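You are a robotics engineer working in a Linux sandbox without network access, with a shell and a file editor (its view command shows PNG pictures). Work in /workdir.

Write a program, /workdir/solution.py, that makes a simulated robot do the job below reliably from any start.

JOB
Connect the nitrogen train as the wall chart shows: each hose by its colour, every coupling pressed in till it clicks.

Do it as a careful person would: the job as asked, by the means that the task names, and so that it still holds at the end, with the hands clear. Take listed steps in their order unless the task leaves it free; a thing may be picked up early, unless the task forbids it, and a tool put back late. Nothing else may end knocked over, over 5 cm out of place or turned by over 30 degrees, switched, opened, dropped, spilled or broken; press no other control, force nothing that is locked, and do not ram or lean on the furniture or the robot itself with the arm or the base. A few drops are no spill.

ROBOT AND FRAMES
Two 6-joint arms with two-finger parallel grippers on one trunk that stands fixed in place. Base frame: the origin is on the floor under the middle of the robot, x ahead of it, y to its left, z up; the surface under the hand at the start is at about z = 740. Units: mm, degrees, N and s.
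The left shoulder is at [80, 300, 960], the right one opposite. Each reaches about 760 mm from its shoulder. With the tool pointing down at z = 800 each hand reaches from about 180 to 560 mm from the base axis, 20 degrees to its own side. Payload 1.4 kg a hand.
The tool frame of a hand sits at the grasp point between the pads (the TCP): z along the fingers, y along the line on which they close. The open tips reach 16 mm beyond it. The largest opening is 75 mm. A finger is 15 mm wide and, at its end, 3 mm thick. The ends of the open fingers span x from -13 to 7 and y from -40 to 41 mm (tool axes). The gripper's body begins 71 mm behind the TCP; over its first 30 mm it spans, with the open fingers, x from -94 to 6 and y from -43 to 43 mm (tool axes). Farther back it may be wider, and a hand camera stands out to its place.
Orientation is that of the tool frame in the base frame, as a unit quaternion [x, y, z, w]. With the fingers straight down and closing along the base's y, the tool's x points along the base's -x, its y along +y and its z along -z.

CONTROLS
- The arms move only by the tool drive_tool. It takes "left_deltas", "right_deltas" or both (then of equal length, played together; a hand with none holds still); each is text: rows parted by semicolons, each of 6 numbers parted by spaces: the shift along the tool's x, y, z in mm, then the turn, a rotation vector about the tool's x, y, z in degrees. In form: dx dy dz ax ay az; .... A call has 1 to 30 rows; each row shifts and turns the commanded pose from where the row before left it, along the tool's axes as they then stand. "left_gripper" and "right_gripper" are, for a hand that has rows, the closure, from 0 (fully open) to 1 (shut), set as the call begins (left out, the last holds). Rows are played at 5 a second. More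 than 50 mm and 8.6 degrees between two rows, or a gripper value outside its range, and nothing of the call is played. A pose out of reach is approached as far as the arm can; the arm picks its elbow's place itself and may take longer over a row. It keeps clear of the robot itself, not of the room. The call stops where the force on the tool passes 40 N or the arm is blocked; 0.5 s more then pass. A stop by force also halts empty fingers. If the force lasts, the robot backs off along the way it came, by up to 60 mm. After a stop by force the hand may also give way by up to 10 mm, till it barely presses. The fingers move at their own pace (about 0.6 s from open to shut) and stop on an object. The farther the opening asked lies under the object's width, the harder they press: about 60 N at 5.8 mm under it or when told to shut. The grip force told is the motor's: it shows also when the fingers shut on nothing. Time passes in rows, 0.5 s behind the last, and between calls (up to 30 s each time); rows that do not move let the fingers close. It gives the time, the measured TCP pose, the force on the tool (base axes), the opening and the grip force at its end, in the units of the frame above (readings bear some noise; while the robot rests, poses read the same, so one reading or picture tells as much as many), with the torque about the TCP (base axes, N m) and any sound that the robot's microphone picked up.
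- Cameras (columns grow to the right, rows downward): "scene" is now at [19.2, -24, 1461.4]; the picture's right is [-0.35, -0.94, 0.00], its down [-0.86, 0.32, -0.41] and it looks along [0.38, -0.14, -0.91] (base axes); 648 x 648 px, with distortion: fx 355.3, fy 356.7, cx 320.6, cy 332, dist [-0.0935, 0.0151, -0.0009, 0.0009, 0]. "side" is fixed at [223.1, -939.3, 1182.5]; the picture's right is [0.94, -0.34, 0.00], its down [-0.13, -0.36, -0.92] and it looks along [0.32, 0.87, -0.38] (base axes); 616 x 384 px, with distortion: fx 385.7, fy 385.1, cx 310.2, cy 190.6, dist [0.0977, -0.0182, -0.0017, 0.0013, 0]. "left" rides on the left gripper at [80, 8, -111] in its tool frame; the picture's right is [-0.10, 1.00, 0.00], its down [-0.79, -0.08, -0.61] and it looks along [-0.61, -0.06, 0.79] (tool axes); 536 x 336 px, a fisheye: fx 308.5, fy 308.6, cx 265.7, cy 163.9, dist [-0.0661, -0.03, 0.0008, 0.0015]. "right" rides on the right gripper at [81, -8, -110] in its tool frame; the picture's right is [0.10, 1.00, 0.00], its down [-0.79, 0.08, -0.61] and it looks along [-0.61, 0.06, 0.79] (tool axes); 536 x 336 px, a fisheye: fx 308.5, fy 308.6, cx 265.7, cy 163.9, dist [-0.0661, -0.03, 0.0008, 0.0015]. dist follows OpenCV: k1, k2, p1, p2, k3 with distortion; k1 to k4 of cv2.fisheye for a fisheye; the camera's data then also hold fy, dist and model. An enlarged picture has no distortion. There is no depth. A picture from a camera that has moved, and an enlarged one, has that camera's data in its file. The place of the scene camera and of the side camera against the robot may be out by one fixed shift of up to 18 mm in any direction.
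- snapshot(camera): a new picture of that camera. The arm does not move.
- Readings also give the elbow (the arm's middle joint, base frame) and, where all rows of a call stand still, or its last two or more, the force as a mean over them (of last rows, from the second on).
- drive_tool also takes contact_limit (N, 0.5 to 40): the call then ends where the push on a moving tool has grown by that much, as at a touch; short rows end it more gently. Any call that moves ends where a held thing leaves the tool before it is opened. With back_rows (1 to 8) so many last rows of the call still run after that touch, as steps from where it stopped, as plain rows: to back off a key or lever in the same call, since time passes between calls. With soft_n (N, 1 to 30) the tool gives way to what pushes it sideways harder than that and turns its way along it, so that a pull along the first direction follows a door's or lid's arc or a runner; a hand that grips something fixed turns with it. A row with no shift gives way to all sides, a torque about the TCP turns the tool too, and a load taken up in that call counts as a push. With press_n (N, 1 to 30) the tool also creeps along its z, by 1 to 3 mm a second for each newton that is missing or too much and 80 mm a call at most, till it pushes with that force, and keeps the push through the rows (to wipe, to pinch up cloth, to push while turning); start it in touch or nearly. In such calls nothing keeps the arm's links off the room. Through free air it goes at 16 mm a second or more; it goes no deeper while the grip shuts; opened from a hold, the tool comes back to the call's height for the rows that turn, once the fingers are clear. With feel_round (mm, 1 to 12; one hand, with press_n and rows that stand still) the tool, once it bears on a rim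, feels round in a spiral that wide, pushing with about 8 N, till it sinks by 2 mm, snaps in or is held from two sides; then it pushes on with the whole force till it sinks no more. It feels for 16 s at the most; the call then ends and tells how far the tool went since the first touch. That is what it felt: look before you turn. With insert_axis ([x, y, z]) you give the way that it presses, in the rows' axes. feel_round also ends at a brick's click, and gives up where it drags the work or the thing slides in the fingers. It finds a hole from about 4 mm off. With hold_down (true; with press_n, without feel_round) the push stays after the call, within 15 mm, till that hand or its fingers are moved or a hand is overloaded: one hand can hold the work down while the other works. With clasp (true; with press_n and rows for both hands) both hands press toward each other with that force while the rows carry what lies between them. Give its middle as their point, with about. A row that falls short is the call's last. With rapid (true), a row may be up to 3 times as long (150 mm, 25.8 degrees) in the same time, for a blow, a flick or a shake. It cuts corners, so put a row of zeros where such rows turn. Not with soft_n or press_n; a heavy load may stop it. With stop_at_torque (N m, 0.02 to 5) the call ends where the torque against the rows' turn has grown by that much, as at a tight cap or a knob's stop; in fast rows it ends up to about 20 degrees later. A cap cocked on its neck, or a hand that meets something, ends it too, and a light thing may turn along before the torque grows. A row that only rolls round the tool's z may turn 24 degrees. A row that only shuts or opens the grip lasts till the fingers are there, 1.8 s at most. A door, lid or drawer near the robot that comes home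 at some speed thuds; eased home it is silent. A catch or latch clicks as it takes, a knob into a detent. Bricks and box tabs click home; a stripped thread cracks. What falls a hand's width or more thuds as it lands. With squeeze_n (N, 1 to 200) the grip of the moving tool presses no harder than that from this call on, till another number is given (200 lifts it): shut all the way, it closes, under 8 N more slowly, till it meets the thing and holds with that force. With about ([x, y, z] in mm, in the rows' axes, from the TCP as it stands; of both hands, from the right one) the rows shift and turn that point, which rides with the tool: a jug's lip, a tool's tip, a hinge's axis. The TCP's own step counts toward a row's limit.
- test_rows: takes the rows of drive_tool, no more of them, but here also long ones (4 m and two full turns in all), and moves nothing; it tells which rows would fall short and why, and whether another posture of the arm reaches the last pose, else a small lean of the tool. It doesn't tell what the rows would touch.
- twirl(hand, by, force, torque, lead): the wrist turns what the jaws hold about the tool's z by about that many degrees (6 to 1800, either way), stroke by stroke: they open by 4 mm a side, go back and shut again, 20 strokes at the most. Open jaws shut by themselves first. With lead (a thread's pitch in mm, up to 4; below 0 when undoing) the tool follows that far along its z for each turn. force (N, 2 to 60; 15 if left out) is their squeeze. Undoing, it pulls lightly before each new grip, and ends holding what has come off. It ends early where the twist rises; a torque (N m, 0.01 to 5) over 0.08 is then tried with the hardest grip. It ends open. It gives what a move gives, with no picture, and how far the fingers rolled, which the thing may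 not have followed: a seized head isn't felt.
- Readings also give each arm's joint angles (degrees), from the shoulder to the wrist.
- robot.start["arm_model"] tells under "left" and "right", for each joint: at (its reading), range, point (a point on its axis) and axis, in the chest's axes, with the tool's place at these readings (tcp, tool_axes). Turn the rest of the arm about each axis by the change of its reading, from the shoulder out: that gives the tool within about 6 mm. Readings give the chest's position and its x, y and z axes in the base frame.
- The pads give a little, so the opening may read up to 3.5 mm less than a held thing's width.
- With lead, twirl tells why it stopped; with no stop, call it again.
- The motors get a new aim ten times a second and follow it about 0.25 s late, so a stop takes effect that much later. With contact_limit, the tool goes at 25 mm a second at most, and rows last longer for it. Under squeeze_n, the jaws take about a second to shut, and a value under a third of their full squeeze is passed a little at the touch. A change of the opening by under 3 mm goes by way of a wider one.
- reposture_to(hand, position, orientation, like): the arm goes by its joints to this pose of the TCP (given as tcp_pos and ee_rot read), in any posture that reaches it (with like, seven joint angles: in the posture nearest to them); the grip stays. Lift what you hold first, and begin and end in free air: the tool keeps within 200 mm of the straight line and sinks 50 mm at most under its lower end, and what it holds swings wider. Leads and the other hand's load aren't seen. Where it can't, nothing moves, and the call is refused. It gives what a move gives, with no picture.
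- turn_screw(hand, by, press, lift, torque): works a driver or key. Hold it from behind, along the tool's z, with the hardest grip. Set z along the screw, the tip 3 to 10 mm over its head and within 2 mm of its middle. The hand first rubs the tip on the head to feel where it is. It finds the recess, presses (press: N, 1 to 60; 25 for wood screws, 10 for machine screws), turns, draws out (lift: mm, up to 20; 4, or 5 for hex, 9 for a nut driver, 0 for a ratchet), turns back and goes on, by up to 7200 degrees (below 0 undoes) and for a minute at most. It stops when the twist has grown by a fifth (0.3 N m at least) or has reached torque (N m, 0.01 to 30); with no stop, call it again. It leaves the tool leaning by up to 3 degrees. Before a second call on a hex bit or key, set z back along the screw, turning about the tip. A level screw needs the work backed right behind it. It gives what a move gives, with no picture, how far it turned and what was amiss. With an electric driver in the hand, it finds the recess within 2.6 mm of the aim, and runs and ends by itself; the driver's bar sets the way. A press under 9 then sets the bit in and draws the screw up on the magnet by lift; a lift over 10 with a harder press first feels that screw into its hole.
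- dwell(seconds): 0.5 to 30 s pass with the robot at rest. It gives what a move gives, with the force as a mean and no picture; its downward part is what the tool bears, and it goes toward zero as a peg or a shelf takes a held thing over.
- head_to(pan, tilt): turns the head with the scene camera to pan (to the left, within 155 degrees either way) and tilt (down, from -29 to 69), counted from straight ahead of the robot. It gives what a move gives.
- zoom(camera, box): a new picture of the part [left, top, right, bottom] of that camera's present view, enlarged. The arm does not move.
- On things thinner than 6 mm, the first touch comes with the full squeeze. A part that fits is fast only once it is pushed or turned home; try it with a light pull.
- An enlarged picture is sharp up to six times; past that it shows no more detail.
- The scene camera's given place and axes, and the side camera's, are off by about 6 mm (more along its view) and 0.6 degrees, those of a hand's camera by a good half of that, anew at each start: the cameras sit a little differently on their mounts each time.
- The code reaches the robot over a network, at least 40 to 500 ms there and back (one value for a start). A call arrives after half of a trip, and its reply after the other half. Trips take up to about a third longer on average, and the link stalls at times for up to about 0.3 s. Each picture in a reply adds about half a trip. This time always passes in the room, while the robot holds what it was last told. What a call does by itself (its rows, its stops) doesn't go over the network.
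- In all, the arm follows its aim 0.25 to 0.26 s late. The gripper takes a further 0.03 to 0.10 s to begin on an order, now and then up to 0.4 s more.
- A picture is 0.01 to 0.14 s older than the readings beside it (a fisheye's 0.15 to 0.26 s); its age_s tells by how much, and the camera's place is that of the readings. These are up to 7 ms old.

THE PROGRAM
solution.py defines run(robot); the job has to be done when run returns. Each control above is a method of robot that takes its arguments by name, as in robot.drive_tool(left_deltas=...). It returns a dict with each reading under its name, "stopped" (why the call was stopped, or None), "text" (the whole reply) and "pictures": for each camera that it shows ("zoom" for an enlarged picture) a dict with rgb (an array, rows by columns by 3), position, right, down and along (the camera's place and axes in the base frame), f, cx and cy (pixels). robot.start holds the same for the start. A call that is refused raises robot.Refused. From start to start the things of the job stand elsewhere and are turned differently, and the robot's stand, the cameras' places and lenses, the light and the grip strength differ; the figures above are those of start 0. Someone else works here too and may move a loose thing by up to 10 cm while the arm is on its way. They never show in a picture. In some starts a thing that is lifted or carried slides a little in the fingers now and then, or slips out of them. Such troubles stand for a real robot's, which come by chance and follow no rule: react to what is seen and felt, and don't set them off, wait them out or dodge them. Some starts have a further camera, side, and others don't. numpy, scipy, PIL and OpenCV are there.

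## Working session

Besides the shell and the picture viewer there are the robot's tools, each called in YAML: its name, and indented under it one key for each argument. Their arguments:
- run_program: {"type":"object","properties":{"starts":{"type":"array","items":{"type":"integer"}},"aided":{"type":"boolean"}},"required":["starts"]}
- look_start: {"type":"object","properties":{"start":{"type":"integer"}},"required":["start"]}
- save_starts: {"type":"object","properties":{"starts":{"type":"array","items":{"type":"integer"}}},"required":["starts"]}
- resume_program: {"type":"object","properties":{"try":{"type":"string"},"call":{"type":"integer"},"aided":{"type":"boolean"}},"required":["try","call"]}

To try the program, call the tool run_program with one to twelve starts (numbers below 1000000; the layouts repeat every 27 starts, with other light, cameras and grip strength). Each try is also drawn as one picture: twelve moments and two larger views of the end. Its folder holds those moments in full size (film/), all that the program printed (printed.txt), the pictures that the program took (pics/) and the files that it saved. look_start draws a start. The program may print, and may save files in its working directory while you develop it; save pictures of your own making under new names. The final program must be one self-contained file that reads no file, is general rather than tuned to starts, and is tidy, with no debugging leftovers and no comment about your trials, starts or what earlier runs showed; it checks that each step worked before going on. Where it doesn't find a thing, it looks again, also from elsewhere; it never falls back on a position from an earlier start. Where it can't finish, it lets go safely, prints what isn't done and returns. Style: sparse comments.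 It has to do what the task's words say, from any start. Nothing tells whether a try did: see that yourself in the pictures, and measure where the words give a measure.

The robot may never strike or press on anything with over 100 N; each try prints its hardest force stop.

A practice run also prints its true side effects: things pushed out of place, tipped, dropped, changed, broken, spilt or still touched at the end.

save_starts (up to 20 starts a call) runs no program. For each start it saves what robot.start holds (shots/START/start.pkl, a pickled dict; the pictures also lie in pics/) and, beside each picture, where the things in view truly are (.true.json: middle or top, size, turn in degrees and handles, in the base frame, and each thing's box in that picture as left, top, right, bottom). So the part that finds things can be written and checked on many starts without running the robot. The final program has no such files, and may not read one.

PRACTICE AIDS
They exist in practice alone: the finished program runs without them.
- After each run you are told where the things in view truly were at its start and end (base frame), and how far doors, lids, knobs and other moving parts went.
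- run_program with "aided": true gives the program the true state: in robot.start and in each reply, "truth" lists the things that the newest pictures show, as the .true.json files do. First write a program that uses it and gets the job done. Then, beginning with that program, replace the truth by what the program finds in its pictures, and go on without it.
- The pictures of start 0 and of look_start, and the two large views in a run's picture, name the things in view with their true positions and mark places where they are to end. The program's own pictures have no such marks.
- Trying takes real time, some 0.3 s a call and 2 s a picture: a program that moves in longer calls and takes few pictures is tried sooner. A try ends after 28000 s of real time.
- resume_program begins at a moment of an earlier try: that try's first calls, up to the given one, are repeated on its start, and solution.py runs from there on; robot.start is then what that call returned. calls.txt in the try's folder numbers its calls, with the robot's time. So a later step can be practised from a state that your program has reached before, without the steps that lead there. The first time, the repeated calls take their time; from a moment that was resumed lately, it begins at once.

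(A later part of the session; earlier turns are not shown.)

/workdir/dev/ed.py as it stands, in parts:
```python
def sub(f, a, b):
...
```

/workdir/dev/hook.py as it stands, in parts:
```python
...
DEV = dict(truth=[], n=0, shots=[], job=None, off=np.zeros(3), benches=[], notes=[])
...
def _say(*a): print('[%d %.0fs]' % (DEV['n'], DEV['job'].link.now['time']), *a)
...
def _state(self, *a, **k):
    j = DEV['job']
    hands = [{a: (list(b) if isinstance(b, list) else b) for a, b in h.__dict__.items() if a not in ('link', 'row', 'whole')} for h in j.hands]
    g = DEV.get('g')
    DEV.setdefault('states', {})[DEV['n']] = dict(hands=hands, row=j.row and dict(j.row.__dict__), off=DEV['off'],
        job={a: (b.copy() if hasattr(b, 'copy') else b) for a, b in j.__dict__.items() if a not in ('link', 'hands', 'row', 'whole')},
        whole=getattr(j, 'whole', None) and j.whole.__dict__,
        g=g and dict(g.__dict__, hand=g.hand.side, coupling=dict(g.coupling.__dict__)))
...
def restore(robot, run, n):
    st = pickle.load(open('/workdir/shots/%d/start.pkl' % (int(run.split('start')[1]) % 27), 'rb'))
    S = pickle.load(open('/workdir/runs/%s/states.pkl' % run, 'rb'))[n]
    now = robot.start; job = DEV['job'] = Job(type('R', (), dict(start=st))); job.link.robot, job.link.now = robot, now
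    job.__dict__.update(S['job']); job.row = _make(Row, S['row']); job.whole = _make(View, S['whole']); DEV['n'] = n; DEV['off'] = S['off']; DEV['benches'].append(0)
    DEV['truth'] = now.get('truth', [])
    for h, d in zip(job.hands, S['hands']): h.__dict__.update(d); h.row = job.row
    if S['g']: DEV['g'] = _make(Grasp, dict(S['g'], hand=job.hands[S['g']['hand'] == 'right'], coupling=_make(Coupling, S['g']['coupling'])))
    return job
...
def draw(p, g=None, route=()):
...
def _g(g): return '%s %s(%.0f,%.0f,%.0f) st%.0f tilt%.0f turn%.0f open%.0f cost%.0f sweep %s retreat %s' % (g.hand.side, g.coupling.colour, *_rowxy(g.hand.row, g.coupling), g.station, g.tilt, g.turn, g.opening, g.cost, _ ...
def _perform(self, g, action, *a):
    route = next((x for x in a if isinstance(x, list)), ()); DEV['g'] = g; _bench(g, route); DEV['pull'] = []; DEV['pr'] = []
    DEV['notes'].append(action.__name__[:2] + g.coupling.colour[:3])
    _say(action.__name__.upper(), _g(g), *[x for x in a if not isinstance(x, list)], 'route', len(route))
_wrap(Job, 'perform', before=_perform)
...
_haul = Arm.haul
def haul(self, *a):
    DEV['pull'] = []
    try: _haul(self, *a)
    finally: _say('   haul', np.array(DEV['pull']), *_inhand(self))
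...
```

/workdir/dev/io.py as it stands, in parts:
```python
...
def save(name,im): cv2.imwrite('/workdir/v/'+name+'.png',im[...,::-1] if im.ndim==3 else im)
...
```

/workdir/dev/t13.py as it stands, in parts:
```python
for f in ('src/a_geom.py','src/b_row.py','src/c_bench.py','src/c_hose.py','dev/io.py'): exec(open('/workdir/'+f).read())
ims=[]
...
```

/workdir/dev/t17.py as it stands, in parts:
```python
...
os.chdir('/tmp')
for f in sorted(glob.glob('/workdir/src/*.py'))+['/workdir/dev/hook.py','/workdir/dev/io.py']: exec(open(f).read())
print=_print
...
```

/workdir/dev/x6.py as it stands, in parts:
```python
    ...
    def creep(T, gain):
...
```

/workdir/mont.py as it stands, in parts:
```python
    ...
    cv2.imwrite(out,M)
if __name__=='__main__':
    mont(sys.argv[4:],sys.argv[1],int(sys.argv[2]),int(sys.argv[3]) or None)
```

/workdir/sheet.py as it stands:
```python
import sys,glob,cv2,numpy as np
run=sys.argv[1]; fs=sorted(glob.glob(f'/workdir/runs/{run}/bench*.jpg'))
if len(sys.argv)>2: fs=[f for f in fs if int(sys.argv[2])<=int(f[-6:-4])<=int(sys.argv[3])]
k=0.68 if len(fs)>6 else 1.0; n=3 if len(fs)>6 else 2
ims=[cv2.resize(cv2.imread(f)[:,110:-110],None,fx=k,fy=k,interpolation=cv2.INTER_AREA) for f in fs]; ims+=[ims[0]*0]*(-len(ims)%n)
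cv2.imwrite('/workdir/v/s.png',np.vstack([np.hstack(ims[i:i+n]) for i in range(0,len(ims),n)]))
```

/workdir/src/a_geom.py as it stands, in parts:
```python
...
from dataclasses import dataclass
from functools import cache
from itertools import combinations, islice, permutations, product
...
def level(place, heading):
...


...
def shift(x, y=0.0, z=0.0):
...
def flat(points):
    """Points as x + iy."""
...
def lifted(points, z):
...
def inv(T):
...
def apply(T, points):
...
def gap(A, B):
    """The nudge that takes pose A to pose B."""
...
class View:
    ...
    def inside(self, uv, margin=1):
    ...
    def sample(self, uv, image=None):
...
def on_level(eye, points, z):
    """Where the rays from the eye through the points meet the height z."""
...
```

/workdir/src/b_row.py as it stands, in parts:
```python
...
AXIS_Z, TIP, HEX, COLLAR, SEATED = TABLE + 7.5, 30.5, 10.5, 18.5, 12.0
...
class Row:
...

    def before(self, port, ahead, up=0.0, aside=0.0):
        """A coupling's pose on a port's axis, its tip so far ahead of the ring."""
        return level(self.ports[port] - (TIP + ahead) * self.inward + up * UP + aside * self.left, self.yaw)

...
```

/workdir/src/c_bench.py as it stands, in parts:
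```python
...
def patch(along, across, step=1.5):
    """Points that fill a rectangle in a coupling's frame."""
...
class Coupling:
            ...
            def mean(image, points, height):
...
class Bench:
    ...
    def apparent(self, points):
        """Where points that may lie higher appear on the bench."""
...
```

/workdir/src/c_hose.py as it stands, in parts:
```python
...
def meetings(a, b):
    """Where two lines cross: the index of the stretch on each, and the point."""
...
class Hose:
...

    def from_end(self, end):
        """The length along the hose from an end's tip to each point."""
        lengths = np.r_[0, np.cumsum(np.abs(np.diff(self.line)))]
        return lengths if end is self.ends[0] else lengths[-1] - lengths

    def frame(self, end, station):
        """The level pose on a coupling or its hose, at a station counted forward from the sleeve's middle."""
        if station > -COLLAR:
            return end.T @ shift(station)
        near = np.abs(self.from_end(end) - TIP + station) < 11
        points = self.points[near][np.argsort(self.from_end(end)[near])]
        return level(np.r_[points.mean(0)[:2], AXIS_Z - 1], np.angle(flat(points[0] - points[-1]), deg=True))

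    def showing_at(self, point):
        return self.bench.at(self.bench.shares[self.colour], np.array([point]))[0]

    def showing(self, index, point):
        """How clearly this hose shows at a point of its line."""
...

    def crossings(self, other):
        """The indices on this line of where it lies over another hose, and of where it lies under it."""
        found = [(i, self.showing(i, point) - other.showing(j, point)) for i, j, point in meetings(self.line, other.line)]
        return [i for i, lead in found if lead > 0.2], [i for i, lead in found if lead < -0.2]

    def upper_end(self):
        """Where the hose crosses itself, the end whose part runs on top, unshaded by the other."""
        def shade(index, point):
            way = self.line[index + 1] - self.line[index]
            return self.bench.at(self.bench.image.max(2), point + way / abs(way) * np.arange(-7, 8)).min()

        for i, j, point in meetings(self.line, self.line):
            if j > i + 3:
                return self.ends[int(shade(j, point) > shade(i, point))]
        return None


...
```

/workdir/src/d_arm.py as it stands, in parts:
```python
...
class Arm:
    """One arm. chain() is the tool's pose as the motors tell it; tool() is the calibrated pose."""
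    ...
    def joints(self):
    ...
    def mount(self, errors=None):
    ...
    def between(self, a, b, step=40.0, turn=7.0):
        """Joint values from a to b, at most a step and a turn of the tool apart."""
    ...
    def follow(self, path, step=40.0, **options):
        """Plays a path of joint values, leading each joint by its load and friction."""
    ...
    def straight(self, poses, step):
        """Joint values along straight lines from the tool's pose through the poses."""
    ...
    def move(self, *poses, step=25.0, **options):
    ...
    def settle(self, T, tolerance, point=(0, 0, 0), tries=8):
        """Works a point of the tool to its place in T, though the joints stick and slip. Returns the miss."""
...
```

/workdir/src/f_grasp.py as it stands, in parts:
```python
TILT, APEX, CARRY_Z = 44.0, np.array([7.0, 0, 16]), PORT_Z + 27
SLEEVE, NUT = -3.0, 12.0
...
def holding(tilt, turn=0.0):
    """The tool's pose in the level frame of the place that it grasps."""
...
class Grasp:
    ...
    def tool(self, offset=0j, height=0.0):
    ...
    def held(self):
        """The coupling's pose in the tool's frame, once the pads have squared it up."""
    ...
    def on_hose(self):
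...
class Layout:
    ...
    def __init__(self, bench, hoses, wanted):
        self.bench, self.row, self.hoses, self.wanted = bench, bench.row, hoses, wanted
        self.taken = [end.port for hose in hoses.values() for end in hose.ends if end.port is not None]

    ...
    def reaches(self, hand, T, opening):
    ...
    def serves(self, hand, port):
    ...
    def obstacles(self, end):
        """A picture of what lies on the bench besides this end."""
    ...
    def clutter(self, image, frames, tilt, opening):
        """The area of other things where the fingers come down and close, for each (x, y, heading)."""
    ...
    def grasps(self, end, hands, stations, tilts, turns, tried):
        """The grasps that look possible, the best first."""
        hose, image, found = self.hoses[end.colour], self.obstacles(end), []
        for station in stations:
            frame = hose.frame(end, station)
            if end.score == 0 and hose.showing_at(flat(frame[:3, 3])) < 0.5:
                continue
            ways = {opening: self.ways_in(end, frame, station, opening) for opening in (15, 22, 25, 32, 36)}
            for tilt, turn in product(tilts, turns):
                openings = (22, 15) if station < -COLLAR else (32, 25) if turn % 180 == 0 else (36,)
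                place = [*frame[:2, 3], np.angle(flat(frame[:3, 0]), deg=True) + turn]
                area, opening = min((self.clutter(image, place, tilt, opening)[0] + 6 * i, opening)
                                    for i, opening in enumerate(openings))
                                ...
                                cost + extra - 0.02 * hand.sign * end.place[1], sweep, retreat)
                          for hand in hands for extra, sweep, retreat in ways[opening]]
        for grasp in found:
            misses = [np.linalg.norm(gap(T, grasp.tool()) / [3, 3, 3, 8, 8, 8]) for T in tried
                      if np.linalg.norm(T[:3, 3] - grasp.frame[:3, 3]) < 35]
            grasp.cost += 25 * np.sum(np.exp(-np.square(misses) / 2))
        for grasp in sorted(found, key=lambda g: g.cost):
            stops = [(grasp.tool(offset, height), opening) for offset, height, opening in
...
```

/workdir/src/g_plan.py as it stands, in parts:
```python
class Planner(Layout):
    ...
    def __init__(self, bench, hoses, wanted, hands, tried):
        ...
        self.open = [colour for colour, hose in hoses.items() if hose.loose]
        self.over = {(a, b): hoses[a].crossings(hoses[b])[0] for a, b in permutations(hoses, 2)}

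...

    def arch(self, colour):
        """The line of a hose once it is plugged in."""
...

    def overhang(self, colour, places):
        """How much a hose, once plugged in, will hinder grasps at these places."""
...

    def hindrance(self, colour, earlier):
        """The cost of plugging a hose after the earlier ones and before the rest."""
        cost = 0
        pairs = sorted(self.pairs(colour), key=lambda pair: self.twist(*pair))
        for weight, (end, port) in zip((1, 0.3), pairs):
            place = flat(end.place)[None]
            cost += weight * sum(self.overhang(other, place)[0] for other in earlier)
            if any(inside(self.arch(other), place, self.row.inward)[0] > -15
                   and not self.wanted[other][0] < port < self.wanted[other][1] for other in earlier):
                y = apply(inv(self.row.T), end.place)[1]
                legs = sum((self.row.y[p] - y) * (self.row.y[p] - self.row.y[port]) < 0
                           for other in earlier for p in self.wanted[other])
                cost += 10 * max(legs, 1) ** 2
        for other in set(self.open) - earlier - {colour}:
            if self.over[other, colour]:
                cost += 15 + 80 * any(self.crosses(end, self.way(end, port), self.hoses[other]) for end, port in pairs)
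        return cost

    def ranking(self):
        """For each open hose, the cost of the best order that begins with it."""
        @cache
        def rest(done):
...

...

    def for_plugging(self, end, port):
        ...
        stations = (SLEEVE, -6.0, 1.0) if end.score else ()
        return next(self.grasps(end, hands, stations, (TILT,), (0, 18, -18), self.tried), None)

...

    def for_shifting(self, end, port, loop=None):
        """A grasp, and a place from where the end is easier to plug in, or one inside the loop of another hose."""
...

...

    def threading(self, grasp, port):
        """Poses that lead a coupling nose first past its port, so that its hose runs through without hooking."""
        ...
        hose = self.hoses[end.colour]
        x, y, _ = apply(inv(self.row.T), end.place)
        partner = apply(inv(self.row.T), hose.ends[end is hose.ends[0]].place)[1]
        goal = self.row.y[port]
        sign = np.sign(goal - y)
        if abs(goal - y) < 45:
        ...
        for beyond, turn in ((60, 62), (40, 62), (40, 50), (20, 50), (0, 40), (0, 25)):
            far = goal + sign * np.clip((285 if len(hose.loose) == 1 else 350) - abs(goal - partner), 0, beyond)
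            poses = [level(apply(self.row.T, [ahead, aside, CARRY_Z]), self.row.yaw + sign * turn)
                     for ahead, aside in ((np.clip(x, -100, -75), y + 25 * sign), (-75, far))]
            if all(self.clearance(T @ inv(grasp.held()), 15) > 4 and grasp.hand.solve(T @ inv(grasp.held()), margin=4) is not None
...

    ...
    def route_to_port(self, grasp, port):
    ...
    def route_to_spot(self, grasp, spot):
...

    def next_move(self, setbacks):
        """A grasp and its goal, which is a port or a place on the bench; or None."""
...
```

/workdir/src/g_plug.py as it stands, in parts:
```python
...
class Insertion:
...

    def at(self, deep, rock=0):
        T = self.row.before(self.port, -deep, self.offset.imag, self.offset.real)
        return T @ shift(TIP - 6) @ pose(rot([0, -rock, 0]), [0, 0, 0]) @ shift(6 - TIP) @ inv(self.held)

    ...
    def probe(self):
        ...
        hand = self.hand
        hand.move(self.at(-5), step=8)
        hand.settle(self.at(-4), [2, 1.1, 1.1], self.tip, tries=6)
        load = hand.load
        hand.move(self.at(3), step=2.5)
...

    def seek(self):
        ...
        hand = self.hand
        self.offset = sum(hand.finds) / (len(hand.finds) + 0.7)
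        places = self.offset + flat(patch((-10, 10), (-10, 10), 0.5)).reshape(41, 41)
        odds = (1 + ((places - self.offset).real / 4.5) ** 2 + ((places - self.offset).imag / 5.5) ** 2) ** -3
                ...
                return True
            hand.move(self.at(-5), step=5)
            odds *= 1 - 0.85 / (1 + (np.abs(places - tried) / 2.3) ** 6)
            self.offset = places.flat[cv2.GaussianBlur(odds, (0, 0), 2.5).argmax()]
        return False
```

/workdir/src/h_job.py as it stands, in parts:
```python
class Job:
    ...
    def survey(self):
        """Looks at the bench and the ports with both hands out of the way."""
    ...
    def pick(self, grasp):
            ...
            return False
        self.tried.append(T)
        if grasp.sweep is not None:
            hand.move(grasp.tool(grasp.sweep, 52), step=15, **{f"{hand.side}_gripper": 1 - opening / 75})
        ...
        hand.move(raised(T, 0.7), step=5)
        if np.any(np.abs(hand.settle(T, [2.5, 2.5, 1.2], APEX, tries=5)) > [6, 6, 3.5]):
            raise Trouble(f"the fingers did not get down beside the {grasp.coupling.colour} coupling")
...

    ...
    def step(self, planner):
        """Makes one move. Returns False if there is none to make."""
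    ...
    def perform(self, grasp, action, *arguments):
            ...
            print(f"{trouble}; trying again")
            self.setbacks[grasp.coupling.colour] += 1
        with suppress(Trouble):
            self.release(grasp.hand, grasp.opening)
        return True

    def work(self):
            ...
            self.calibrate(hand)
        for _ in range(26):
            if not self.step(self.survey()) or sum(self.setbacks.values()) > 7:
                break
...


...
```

```bash
cd /workdir
python3 - <<'EOF'
exec(open('/workdir/dev/ed.py').read())
sub('d_arm.py','''    def haul(self''','''    def creep(self, T, gain):
        """A short move that learns the lag of each joint that slides, for the next move in the same direction."""
        start, load, path = self.joints(), self.load, self.straight([T], 2.5)
        self.follow(path, 45.0)
        q, way = self.joints(), path[-1] - start
        slid = (np.abs(way) > 0.25) & ((q - start) * np.sign(way) > 0.1)
        self.load = np.where(slid, load + gain * (path[-1] - q), self.load)

    def haul(self''')
sub('g_plug.py','''    def at(self, deep, rock=0):
        T = self.row.before(self.port, -deep, self.offset.imag, self.offset.real)''','''    def at(self, deep, rock=0, aside=0):
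        T = self.row.before(self.port, -deep, self.offset.imag, self.offset.real + self.hand.sign * aside)''')
sub('g_plug.py','''        hand.move(self.at(-5), step=8)
        hand.settle(self.at(-4), [2, 1.1, 1.1], self.tip, tries=6)
''','''        hand.move(self.at(-15, aside=7), step=6)
        hand.creep(self.at(-9, aside=3), 0.9)
        hand.creep(self.at(-4), 0.6)
''')
sub('g_plug.py','''            self.offset = places.flat[cv2.GaussianBlur(odds, (0, 0), 2.5).argmax()]
''','''            drift += 0.4 * (tried - self.offset - drift)
            self.offset = places.flat[cv2.GaussianBlur(odds, (0, 0), 2.5).argmax()] - drift
''')
sub('g_plug.py','''        self.offset = sum(hand.finds) / (len(hand.finds) + 0.7)
''','''        self.offset, drift = sum(hand.finds) / (len(hand.finds) + 0.7), 0j
''')
sub('g_plug.py','hand.move(self.at(-5), step=5)','hand.move(self.at(-6), step=5)')
sub('b_row.py','''    def before(self''','''    def along(self, points):
        """How far points lie to the left in the row's frame."""
        return (points - self.T[:3, 3]) @ self.left

    def before(self''')
sub('c_hose.py','''    def from_end(self, end):''','''    def partner(self, end):
        return self.ends[end is self.ends[0]]

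    def side(self, end):
        return 1 if end is self.ends[0] else -1

    def from_end(self, end):''')
sub('c_hose.py','''        return level(np.r_[points.mean(0)[:2], AXIS_Z - 1], np.angle(flat(points[0] - points[-1]), deg=True))
''','''        return level(np.r_[points.mean(0)[:2], AXIS_Z - 1], np.angle(flat(points[0] - points[-1]), deg=True))

    def height(self, end, station):
        return np.interp(TIP - station, *np.array(sorted(zip(self.from_end(end), self.points[:, 2]))).T)
''')
between('c_hose.py','    def crossings(self','    def upper_end','''    def crossings(self, other):
        """The indices on this line and on the other's where this hose lies over the other."""
        return [(i, j) for i, j, point in meetings(self.line, other.line)
                if self.showing(i, point) - other.showing(j, point) > 0.2]

    def rest_on(self, other):
        """Lifts the points of this hose where it lies over another."""
        lengths, z = self.from_end(self.ends[0]), self.points[:, 2]
        for i, j in self.crossings(other):
            spans = np.clip([lengths[i] - TIP, lengths[-1] - lengths[i] - TIP], 20, 130)
            share = np.clip(np.abs(lengths - lengths[i]) / np.where(lengths < lengths[i], *spans), 0, 1)
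            z = np.maximum(z, 746 + (other.points[j, 2] + 6 - 746) * np.cos(np.pi / 2 * share) ** 2)
        self.points = on_level(self.bench.eye, lifted(self.line, AXIS_Z), z)

''')
sub('f_grasp.py','''        self.taken = [''','''        for upper, lower in permutations(hoses.values(), 2):
            if upper.loose:
                upper.rest_on(lower)
        self.taken = [''')
sub('f_grasp.py','''                          for hand in hands for extra, sweep, retreat in ways[opening]]''','''                          for hand in hands for extra, sweep, retreat in ways[opening]
                          if sweep is None or station > -30 or hose.height(end, station) < 753]''')
sub('f_grasp.py','''            misses = [np.linalg.norm(gap(T, grasp.tool()) / [3, 3, 3, 8, 8, 8]) for T in tried
                      if np.linalg.norm(T[:3, 3] - grasp.frame[:3, 3]) < 35]
            grasp.cost += 25 * np.sum(np.exp(-np.square(misses) / 2))
''','''            for earlier in tried:
                if np.linalg.norm(earlier.frame[:3, 3] - grasp.frame[:3, 3]) < 35:
                    apart = np.linalg.norm(gap(earlier.tool(), grasp.tool()) / [8, 8, 8, 14, 14, 14])
                    grasp.cost += (30 if earlier.hand is grasp.hand else 15) * np.exp(-apart ** 2 / 2)
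''')
between('g_plan.py','        self.over = ','    def arch(','''        self.over = {(a, b): [i for i, _ in hoses[a].crossings(hoses[b])] for a, b in permutations(hoses, 2)}

    def pairs(self, colour):
        """The loose ends of a hose, each with its port."""
        return list(zip(self.hoses[colour].loose, (port for port in self.wanted[colour] if port not in self.taken)))

    def way(self, end, port):
        return np.array([flat(end.place), self.bench.apparent(self.row.before(port, 30)[:3, 3])])

    def crosses(self, end, way, hose):
        """How often an end that takes a way passes over a hose, or in front of its tips."""
        line = hose.line
        if end in hose.ends:
            line = line[hose.from_end(end) > 120]
        tips = [flat(other.place) + flat(self.row.inward) * np.array([30, 200]) for other in hose.loose if other is not end]
        return sum(len(meetings(way, part)) for part in [line, *tips])

    def hooked(self, end, port):
        """Whether this end will be carried over a hose that it runs under."""
        return any(self.over[colour, end.colour] and self.crosses(end, self.way(end, port), hose)
                   for colour, hose in self.hoses.items() if colour != end.colour)

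    def room(self, end, port):
        """How far a port lies to this end's own side of its partner; with too little room the hose gets twisted."""
        hose = self.hoses[end.colour]
        return hose.side(end) * (self.row.y[port] - self.row.along(hose.partner(end).place))

    def dragged(self, end, port):
        """About where the partner of this end will lie once this one is plugged in."""
        room = self.room(end, port)
        aside = -self.hoses[end.colour].side(end) * np.clip(room + 20, 80, 150)
        return flat(self.row.before(port, 60 if room > 150 else 40, aside=aside)[:3, 3])

''')
between('g_plan.py','    def hindrance(','    def ranking(','''    def hindrance(self, colour, earlier):
        """The cost of plugging a hose after the earlier ones and before the rest."""
        pairs, cost, hooks = self.pairs(colour), 0, Counter()
        for other in earlier:
            first, last = self.wanted[other]
            within = inside(self.arch(other), [flat(end.place) for end, _ in pairs], self.row.inward) > -10
            leaving = [port for (_, port), inner in zip(pairs, within) if inner and not first < port < last]
            hooks.update(leaving)
            cost += (15 if within.all() and len(leaving) == 1 else 60) * bool(leaving)
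        starts = []
        for end, port in pairs:
            places = np.array([flat(end.place), self.dragged(end, port)])[:len(pairs)]
            starts.append(40 * hooks[port] * (len(pairs) - 1) + min(30, max(0, 40 - self.room(end, port)))
                          + sum(np.minimum(self.overhang(other, places), 60).sum() for other in earlier))
        for other in set(self.open) - earlier - {colour}:
            if self.over[other, colour]:
                cost += 15 + 80 * any(self.crosses(end, self.way(end, port), self.hoses[other]) for end, port in pairs)
        return cost + min(starts)

''')
between('g_plan.py','    def for_shifting(','    def threading(','''    def for_shifting(self, end, port, beside=None, loop=None):
        """A grasp, and a place from where the end is easier to plug in, or one inside the loop of another hose."""
        stations = ((SLEEVE, NUT) if end.score else ()) + (-26, -45, -70, -100)
        spots = self.spots(end, port, beside, loop)
        for grasp in islice(self.grasps(end, self.hands, stations, (TILT, 30, 15, 0), (0, 20, -20, 180), self.tried), 12):
            for T in spots:
                if self.reaches(grasp.hand, T @ inv(grasp.held()), grasp.opening):
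                    return grasp, T
        return None

    def spots(self, end, port, beside, loop):
        """Places to lay an end at, the best first. They keep to its own side of its partner and of the port beside."""
        hose = self.hoses[end.colour]
        partner = hose.partner(end).place
        turns = (0, 20, -20) if loop is None else (0, 20, -20, 40, -40)
        frames = np.array([[*apply(self.row.T, [-ahead, self.row.along(end.place) + y, 0])[:2], self.row.yaw + turn]
                           for ahead in range(55, 200, 12) for y in range(-168, 170, 12) for turn in turns])
        places, image = flat(frames), self.obstacles(end)
        way, y = np.abs(places - flat(end.place)), self.row.along(lifted(places, 0))
        cost = (self.clutter(image, frames - [3, 0, 0], TILT, 44) + 0.3 * np.abs(frames[:, 2] - self.row.yaw) + 0.25 * way
                + 0.5 * self.bench.sample(image, frames, patch((-40, TIP), (-8, 8), 2)).mean(1) * 1100
                + 0.08 * np.abs(places - flat(self.row.ports[port])) + 50 * (way < 25)
                + np.maximum(0, np.abs(places - flat(partner)) - 230)
                + 1.5 * np.maximum(0, 40 - hose.side(end) * (y - self.row.along(partner))))
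        if beside is not None:
            cost += 3 * np.maximum(0, 55 - hose.side(end) * (y - self.row.y[beside]))
        if loop is None:
            cost += 2 * np.maximum(0, 370 - frames[:, 0])
            cost += sum(self.overhang(colour, places) * (0.3 if colour in self.open else 1)
                        for colour in self.hoses if colour != end.colour)
        else:
            along = np.exp(1j * np.radians(frames[:, 2]))
            depth = np.min([inside(loop.line, places + s * along, self.row.inward) for s in (-35, 0, TIP)], 0)
            cost += 8 * np.maximum(0, 14 - depth) + 1000 * (depth < 0)
        order = np.argsort(cost)[:200]
        for i in order:
            way = np.array([flat(end.place), places[i]])
            cost[i] += 60 * sum(self.crosses(end, way, other) for other in self.hoses.values()
                                if other is not loop and not (other is hose and hose.upper_end() is end))
        hands = [hand for hand in self.hands if self.serves(hand, port)]
        spots = (level([*frames[i, :2], AXIS_Z], frames[i, 2]) for i in order[np.argsort(cost[order])] if cost[i] < 1000)
        return list(islice((T for T in spots if loop or any(self.reaches(hand, T @ shift(SLEEVE) @ holding(TILT), 32)
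                                                            for hand in hands)), 25))

    def links(self):
        """The ends that are to be laid into another hose's loop, to free two hoses that are hooked into each other."""
        for a, b in permutations(self.hoses, 2):
            upper, lower = self.hoses[a], self.hoses[b]
            over, under = self.over[a, b], [i for _, i in lower.crossings(upper)]
            if len(over) == len(under) == 1 and len(upper.loose) == len(lower.loose) == 2:
                for end, port in self.pairs(a):
                    lengths = upper.from_end(end)
                    way = np.array([flat(end.place), lower.line[len(lower.line) // 4:-len(lower.line) // 4].mean()])
                    if lengths[over[0]] < lengths[under[0]] and not self.crosses(end, way, upper):
                        yield lengths[over[0]], end, port, lower

''')
sub('g_plan.py','''        x, y, _ = apply(inv(self.row.T), end.place)
        partner = apply(inv(self.row.T), hose.ends[end is hose.ends[0]].place)[1]
        goal = self.row.y[port]
''','''        y, goal = self.row.along(end.place), self.row.y[port]
        slack = 285 - self.room(end, port) if len(hose.loose) == 1 else 15
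''')
sub('g_plan.py','''np.clip((285 if len(hose.loose) == 1 else 350) - abs(goal - partner), 0, beyond)''','np.clip(slack, 0, beyond)')
sub('g_plan.py','''((np.clip(x, -100, -75), y + 25 * sign), (-75, far))]''','''((np.clip(self.row.ahead(end.place), 75, 100), y + 25 * sign), (75, far))]''')
sub('g_plan.py','[ahead, aside, CARRY_Z]','[-ahead, aside, CARRY_Z]')
between('g_plan.py','    def next_move(',None,'''    def options(self, colour):
        """The cost of each way to go on with a hose, and the function that works it out."""
        hose, pairs = self.hoses[colour], self.pairs(colour)
        upper = hose.upper_end()
        for (end, port), other in zip(pairs, pairs[::-1]):
            cost, room = 0, self.room(end, port)
            if len(pairs) == 2:
                place = np.array([self.dragged(end, port)])
                cost = (80 * (upper not in (None, end)) + 70 * self.hooked(end, port) + 0.3 * np.clip(55 - room, 0, 200)
                        + sum(min(self.overhang(done, place)[0], 40) for done in self.hoses if done not in self.open))
            yield cost + 120 * (room < 25), partial(self.for_plugging, end, port)
            if room < 25 and upper is None:
                yield cost + 25, partial(self.for_shifting, *other, beside=port)
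            else:
                yield cost + 35, partial(self.for_shifting, end, port)

    def next_move(self, setbacks):
        """A grasp and its goal, which is a port or a place on the bench; or None."""
        for _, end, port, loop in sorted(self.links(), key=lambda link: link[0]):
            if setbacks[end.colour] < 1.5 and (move := self.for_shifting(end, port, loop=loop)):
                return move
        ranks = self.ranking()
        for colour in sorted(ranks, key=lambda c: ranks[c] + 25 * setbacks[c] + 100 * len(self.hoses[c].loose)):
            best, least = None, np.inf
            for cost, plan in sorted(self.options(colour), key=lambda option: option[0]):
                if cost - 5 < least and (move := plan()) and cost + move[0].cost < least:
                    best, least = move, cost + move[0].cost
            if best:
                return best
        return None
''')
sub('g_plan.py','''        return next(self.grasps(end, hands, stations, (TILT,), (0, 18, -18), self.tried), None)''','''        return next(((grasp, port) for grasp in self.grasps(end, hands, stations, (TILT,), (0, 18, -18), self.tried)), None)''')
sub('a_geom.py','import cache','import cache, partial')
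sub('h_job.py','''        self.tried.append(T)
''','')
sub('h_job.py','''            self.setbacks[grasp.coupling.colour] += 1
''','''            self.setbacks[grasp.coupling.colour] += 1
            self.tried.append(grasp)
''')
sub('h_job.py','''tries=5)) > [6, 6, 3.5]):''','''tries=5)) > ([9, 6, 9] if grasp.on_hose() else [6, 6, 3.5])):''')
sub('h_job.py','''        for _ in range(26):
            if not self.step(self.survey()) or sum(self.setbacks.values()) > 7:''','''        for _ in range(32):
            if not self.step(self.survey()) or sum(self.setbacks.values()) > 9:''')
EOF
python3 - <<'EOF'
s=open('/workdir/dev/hook.py').read()
s=s.replace("job={a: (b.copy() if hasattr(b, 'copy') else b) for a, b in j.__dict__.items() if a not in ('link', 'hands', 'row', 'whole')},","job={a: (b.copy() if hasattr(b, 'copy') else b) for a, b in j.__dict__.items() if a not in ('link', 'hands', 'row', 'whole', 'tried')},")
s=s.replace("DEV['notes'].append(action.__name__[:2] + g.coupling.colour[:3])","name = 'LAY' if action.__name__ == 'lay' else 'PLUG' if a else 'PRESS'; DEV['notes'].append(name)").replace("_say(action.__name__.upper(), _g(g)","_say(name, _g(g)")
open('/workdir/dev/hook.py','w').write(s)
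EOF
cat > dev/t18.py <<'EOF'
# replan offline: t18.py RUN survey...
import glob, sys, os, re
os.chdir('/tmp')
for f in sorted(glob.glob('/workdir/src/*.py'))+['/workdir/dev/hook.py','/workdir/dev/io.py']: exec(open(f).read())
print=_print
Arm.spares_robot=lambda self,T: (T@self.mount())[0,3]>200 or (T@self.mount())[2,3]>815
def rebuild(run,k):
    d='/workdir/runs/'+run; n=int(re.search(r'\[(\d+) \d+s\] SURVEY %d '%k,open(d+'/log.txt').read()).group(1))
    S=pickle.load(open(d+'/states.pkl','rb')); n0=max(m for m in S if m<=n-1)
    st=pickle.load(open('/workdir/shots/%d/start.pkl'%(int(run.split('start')[1])%27),'rb'))
    job=restore(type('R',(),dict(start=st)),run,n0); job.tried=[]
    V=[load(f) for f in sorted(glob.glob(d+'/pics/*_zoom.png')) if n-3<int(os.path.basename(f).split('_')[0])<=n]
    for v in V: v.T[2,3]+=job.row.eye_lift
    job.park=lambda h:None; job.scene=lambda *a:V
    return job,Job.survey(job)
if __name__=='__main__' and len(sys.argv)>2:
    ims=[]
    for a in sys.argv[1:]:
        if 'start' in a: run=a; continue
        job,p=rebuild(run,int(a)); t=time.time(); m=p.next_move(Counter()); g=None; route=()
        if m:
            g,goal=m; route=p.route_to_spot(g,goal) if np.ndim(goal) else p.route_to_port(g,goal)
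            print(run,a,_g(g),'SPOT' if np.ndim(goal) else goal,len(route),{k[:3]:round(v) for k,v in p.ranking().items()},[round(c) for c,_ in p.options(g.coupling.colour)],'t%.1f'%(time.time()-t))
        im=draw(p,g,route); cv2.putText(im,run+':'+a,(120,330),0,0.8,(255,255,0),2); ims.append(im[:,110:-110])
    k=0.7 if len(ims)>4 else 1; n=3 if len(ims)>4 else 2
    ims=[cv2.resize(i,None,fx=k,fy=k,interpolation=cv2.INTER_AREA) for i in ims]; ims+=[ims[0]*0]*(-len(ims)%n)
    save('s',np.vstack([np.hstack(ims[i:i+n]) for i in range(0,len(ims),n)]))
EOF
ls runs/025_start6/pics | sed -n 20,32p; ./build.sh; python3 dev/t18.py 025_start6 1 4 5 9 15 16 025_start0 3 9 10 025_start1 6 7 11 12 14 025_start3 11
```

```text
015_left.png
017_left.json
017_left.png
020_left.json
020_left.png
022_left.json
022_left.png
025_left.json
025_left.png
027_left.json
027_left.png
030_left.json
030_left.pngTraceback (most recent call last):
  File "/workdir/dev/t18.py", line 20, in <module>
    job,p=rebuild(run,int(a)); t=time.time(); m=p.next_move(Counter()); g=None; route=()
          ~~~~~~~^^^^^^^^^^^^
  File "/workdir/dev/t18.py", line 15, in rebuild
    return job,Job.survey(job)
               ~~~~~~~~~~^^^^^
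  File "<string>", line 20, in g
  File "<string>", line 74, in survey
  File "<string>", line 85, in __init__
IndexError: list index out of range
```

```bash
cd /workdir && ls runs/025_start6/pics | grep "zoom.png" | head -20 | tr '\n' ' '; sed -n 40,50p runs/025_start6/calls.txt; ls runs/025_start6/pics | wc -l; du -sh runs; df -h /workdir | tail -1
```

```text
008_zoom.png 009_zoom.png 010_zoom.png 054_zoom.png 056_zoom.png 057_zoom.png 061_zoom.png 087_zoom.png 088_zoom.png 090_zoom.png 094_zoom.png 117_zoom.png 118_zoom.png 119_zoom.png 131_zoom.png 132_zoom.png 133_zoom.png 138_zoom.png 166_zoom.png 167_zoom.png 40 54.9 s snapshot
41 59.1 s drive_tool
42 59.4 s snapshot
43 64.0 s drive_tool
44 64.3 s zoom
45 64.8 s zoom
46 65.2 s zoom
47 70.3 s drive_tool
48 70.6 s snapshot
49 71.0 s zoom
50 72.7 s drive_tool
246
748M	runs
/dev/vda        252G  2.3G   79G   3% /
```

```bash
cd /workdir && python3 - <<'EOF'
s=open('/workdir/dev/t18.py').read()
s=s.replace("""    V=[load(f) for f in sorted(glob.glob(d+'/pics/*_zoom.png')) if n-3<int(os.path.basename(f).split('_')[0])<=n]
""","""    Z=[int(l.split()[0]) for l in open(d+'/calls.txt') if l.split()[-1]=='zoom']; F=sorted(glob.glob(d+'/pics/*_zoom.png'),key=lambda f:int(os.path.basename(f).split('_')[0]))
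    V=[load(f) for z,f in zip(Z,F) if n-3<z<=n]
""")
open('/workdir/dev/t18.py','w').write(s)
EOF
python3 dev/t18.py 025_start6 1 4 5 9 15 16 025_start0 3 9 10 025_start1 6 7 11 12 14 025_start3 11
```

```text
[45 0s] SURVEY 2 blu(89,-169,22) blu(71,-216,22) red(115,-2,26) red(93,-46,28) yel(177,-451,14) yel(175,-500,12) gre(152,-270,-32) gre(178,-313,-32) bla(122,-604,-36) bla(152,-643,-38)  
025_start6 1 left blue(89,-169,22) st-3 tilt44 turn0 open32 cost-4 sweep None retreat (0,0) 0 4 {'blu': 49, 'red': 60, 'yel': 49, 'gre': 69, 'bla': 158} [0, 35, 147, 52] t0.1
[107 0s] SURVEY 4 red(115,-2,26) red(93,-47,26) yel(176,-451,14) yel(175,-500,12) gre(153,-270,-32) gre(178,-313,-32) bla(122,-604,-36) bla(152,-643,-38) 0:12.0 2:11.5 
025_start6 4 left red(93,-47,26) st-3 tilt44 turn0 open32 cost-7 sweep None retreat (0,0) SPOT 4 {'red': 46, 'yel': 46, 'gre': 52, 'bla': 155} [133, 38, 70, 105] t0.3
[137 0s] SURVEY 6 red(31,-105,22) yel(177,-451,14) yel(175,-500,12) gre(153,-270,-32) gre(178,-313,-32) bla(122,-604,-36) bla(152,-643,-38) 0:12.5 2:11.5 3:12.5 
025_start6 5 left red(31,-105,22) st-26 tilt44 turn-20 open22 cost19 sweep (0,-0) retreat (0,0) SPOT 4 {'red': 13, 'yel': 13, 'gre': 19, 'bla': 122} [0, 35] t0.4
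[205 0s] SURVEY 8 red(37,-101,32) yel(176,-451,14) yel(175,-500,12) gre(153,-270,-32) gre(178,-313,-32) bla(122,-604,-36) bla(152,-643,-38) 0:12.0 2:11.0 3:12.0 
025_start6 9 left red(37,-101,32) st-26 tilt44 turn-20 open22 cost19 sweep (0,-0) retreat (0,0) SPOT 4 {'red': 5, 'yel': 5, 'gre': 11, 'bla': 114} [0, 35] t0.4
[405 0s] SURVEY 10 red(31,-109,22) yel(130,-447,-64) gre(152,-270,-32) gre(178,-313,-32) bla(122,-604,-36) bla(152,-643,-38) 0:12.0 2:11.0 3:12.0 4:12.5 
025_start6 15 left red(31,-109,22) st-26 tilt44 turn-20 open22 cost20 sweep (0,-0) retreat (0,0) SPOT 4 {'red': 55, 'yel': 55, 'gre': 73, 'bla': 57} [0, 35] t0.4
[437 0s] SURVEY 12 red(31,-109,22) gre(153,-270,-32) gre(178,-313,-32) bla(122,-604,-36) bla(152,-643,-38) 0:12.0 2:11.0 3:12.0 4:12.5 7:12.0 
025_start6 16 left red(31,-109,22) st-26 tilt44 turn-20 open22 cost20 sweep (0,-0) retreat (0,0) SPOT 4 {'red': 55, 'gre': 57, 'bla': 55} [0, 35] t0.4
[100 0s] SURVEY 14 blu(94,-104,-4) blu(132,-160,-12) red(32,-21,-14) red(44,-70,-14) yel(120,-447,24) yel(101,-493,20) gre(93,-410,46) bla(100,-598,24|0.73) bla(78,-642,24) 8:12.5 
025_start0 3 right green(93,-410,46) st-3 tilt44 turn0 open32 cost-4 sweep None retreat (0,0) 5 4 {'blu': 57, 'red': 72, 'yel': 122, 'gre': 57, 'bla': 116} [0, 35] t0.1
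[319 0s] SURVEY 16 red(64,-81,-46) red(42,-70,-16) yel(118,-448,24) yel(72,-500,16) bla(101,-597,26) bla(78,-642,22) 0:12.5 2:11.0 5:12.0 8:13.0 
025_start0 9 left red(42,-70,-16) st1 tilt44 turn18 open36 cost22 sweep None retreat (0,0) 3 6 {'red': 35, 'yel': 35, 'bla': 85} [85, 120, 70, 105] t0.1
[383 0s] SURVEY 18 red(28,-133,16|0.73) yel(118,-448,24) yel(72,-500,16) bla(101,-597,26) bla(78,-642,24) 0:12.5 2:11.5 3:12.5 5:12.0 8:13.0 
025_start0 10 right yellow(72,-500,16) st-3 tilt44 turn0 open32 cost-6 sweep None retreat (0,0) 7 4 {'red': 79, 'yel': 79, 'bla': 129} [70, 105, 0, 35] t0.4
[163 0s] SURVEY 20 red(57,-24,16) red(31,-68,20) yel(96,-499,-8) yel(97,-549,-10) bla(66,-633,-8) bla(81,-681,-8) 0:13.5 2:11.5 5:12.5 8:13.0 
025_start1 6 left red(57,-24,16) st-3 tilt44 turn0 open32 cost-5 sweep None retreat (0,0) 1 4 {'red': 63, 'yel': 63, 'bla': 128} [5, 40, 70, 105] t0.0
[191 0s] SURVEY 22 red(37,-112,24) yel(96,-499,-8) yel(97,-549,-10) bla(66,-633,-8) bla(81,-680,-8) 0:13.5 2:11.5 3:12.5 5:12.5 8:13.0 
025_start1 7 right yellow(96,-499,-8) st-3 tilt44 turn0 open32 cost-4 sweep None retreat (0,0) SPOT 4 {'red': 88, 'yel': 88, 'bla': 153} [70, 105, 132, 37] t0.7
[301 0s] SURVEY 24 yel(96,-499,-8) yel(97,-549,-10) bla(66,-633,-8) bla(81,-681,-8) 0:14.0 2:10.5 1:12.5 3:13.0 5:12.5 8:13.0 
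025_start1 11 right yellow(96,-499,-8) st-3 tilt44 turn0 open32 cost-4 sweep None retreat (0,0) SPOT 4 {'yel': 47, 'bla': 112} [70, 105, 132, 37] t0.3
[334 0s] SURVEY 26 yel(41,-418,-22) bla(66,-633,-8) bla(81,-680,-8) 0:14.0 2:10.5 1:12.5 3:12.5 4:12.5 5:12.5 8:12.5 
025_start1 12 right yellow(41,-418,-22) st-26 tilt44 turn0 open22 cost7 sweep None retreat (0,0) SPOT 4 {'yel': 0, 'bla': 60} [0, 35] t0.3
[392 0s] SURVEY 28 bla(66,-633,-8) bla(81,-680,-8) 0:14.0 2:10.5 1:13.0 3:13.0 4:13.0 7:13.0 5:12.0 8:12.5 
025_start1 14 right black(66,-633,-8) st-3 tilt44 turn0 open32 cost-7 sweep None retreat (0,0) 6 4 {'bla': 0} [4, 39, 4, 39] t0.0
[300 0s] SURVEY 30 yel(165,-469,14) yel(146,-531,4) 0:13.0 2:12.5 1:12.5 3:12.5 5:12.5 8:12.0 6:11.5 9:12.5 
025_start3 11 right yellow(165,-469,14) st-3 tilt44 turn0 open32 cost-4 sweep None retreat (0,0) 4 6 {'yel': 11} [80, 115, 87, 122] t0.0
```

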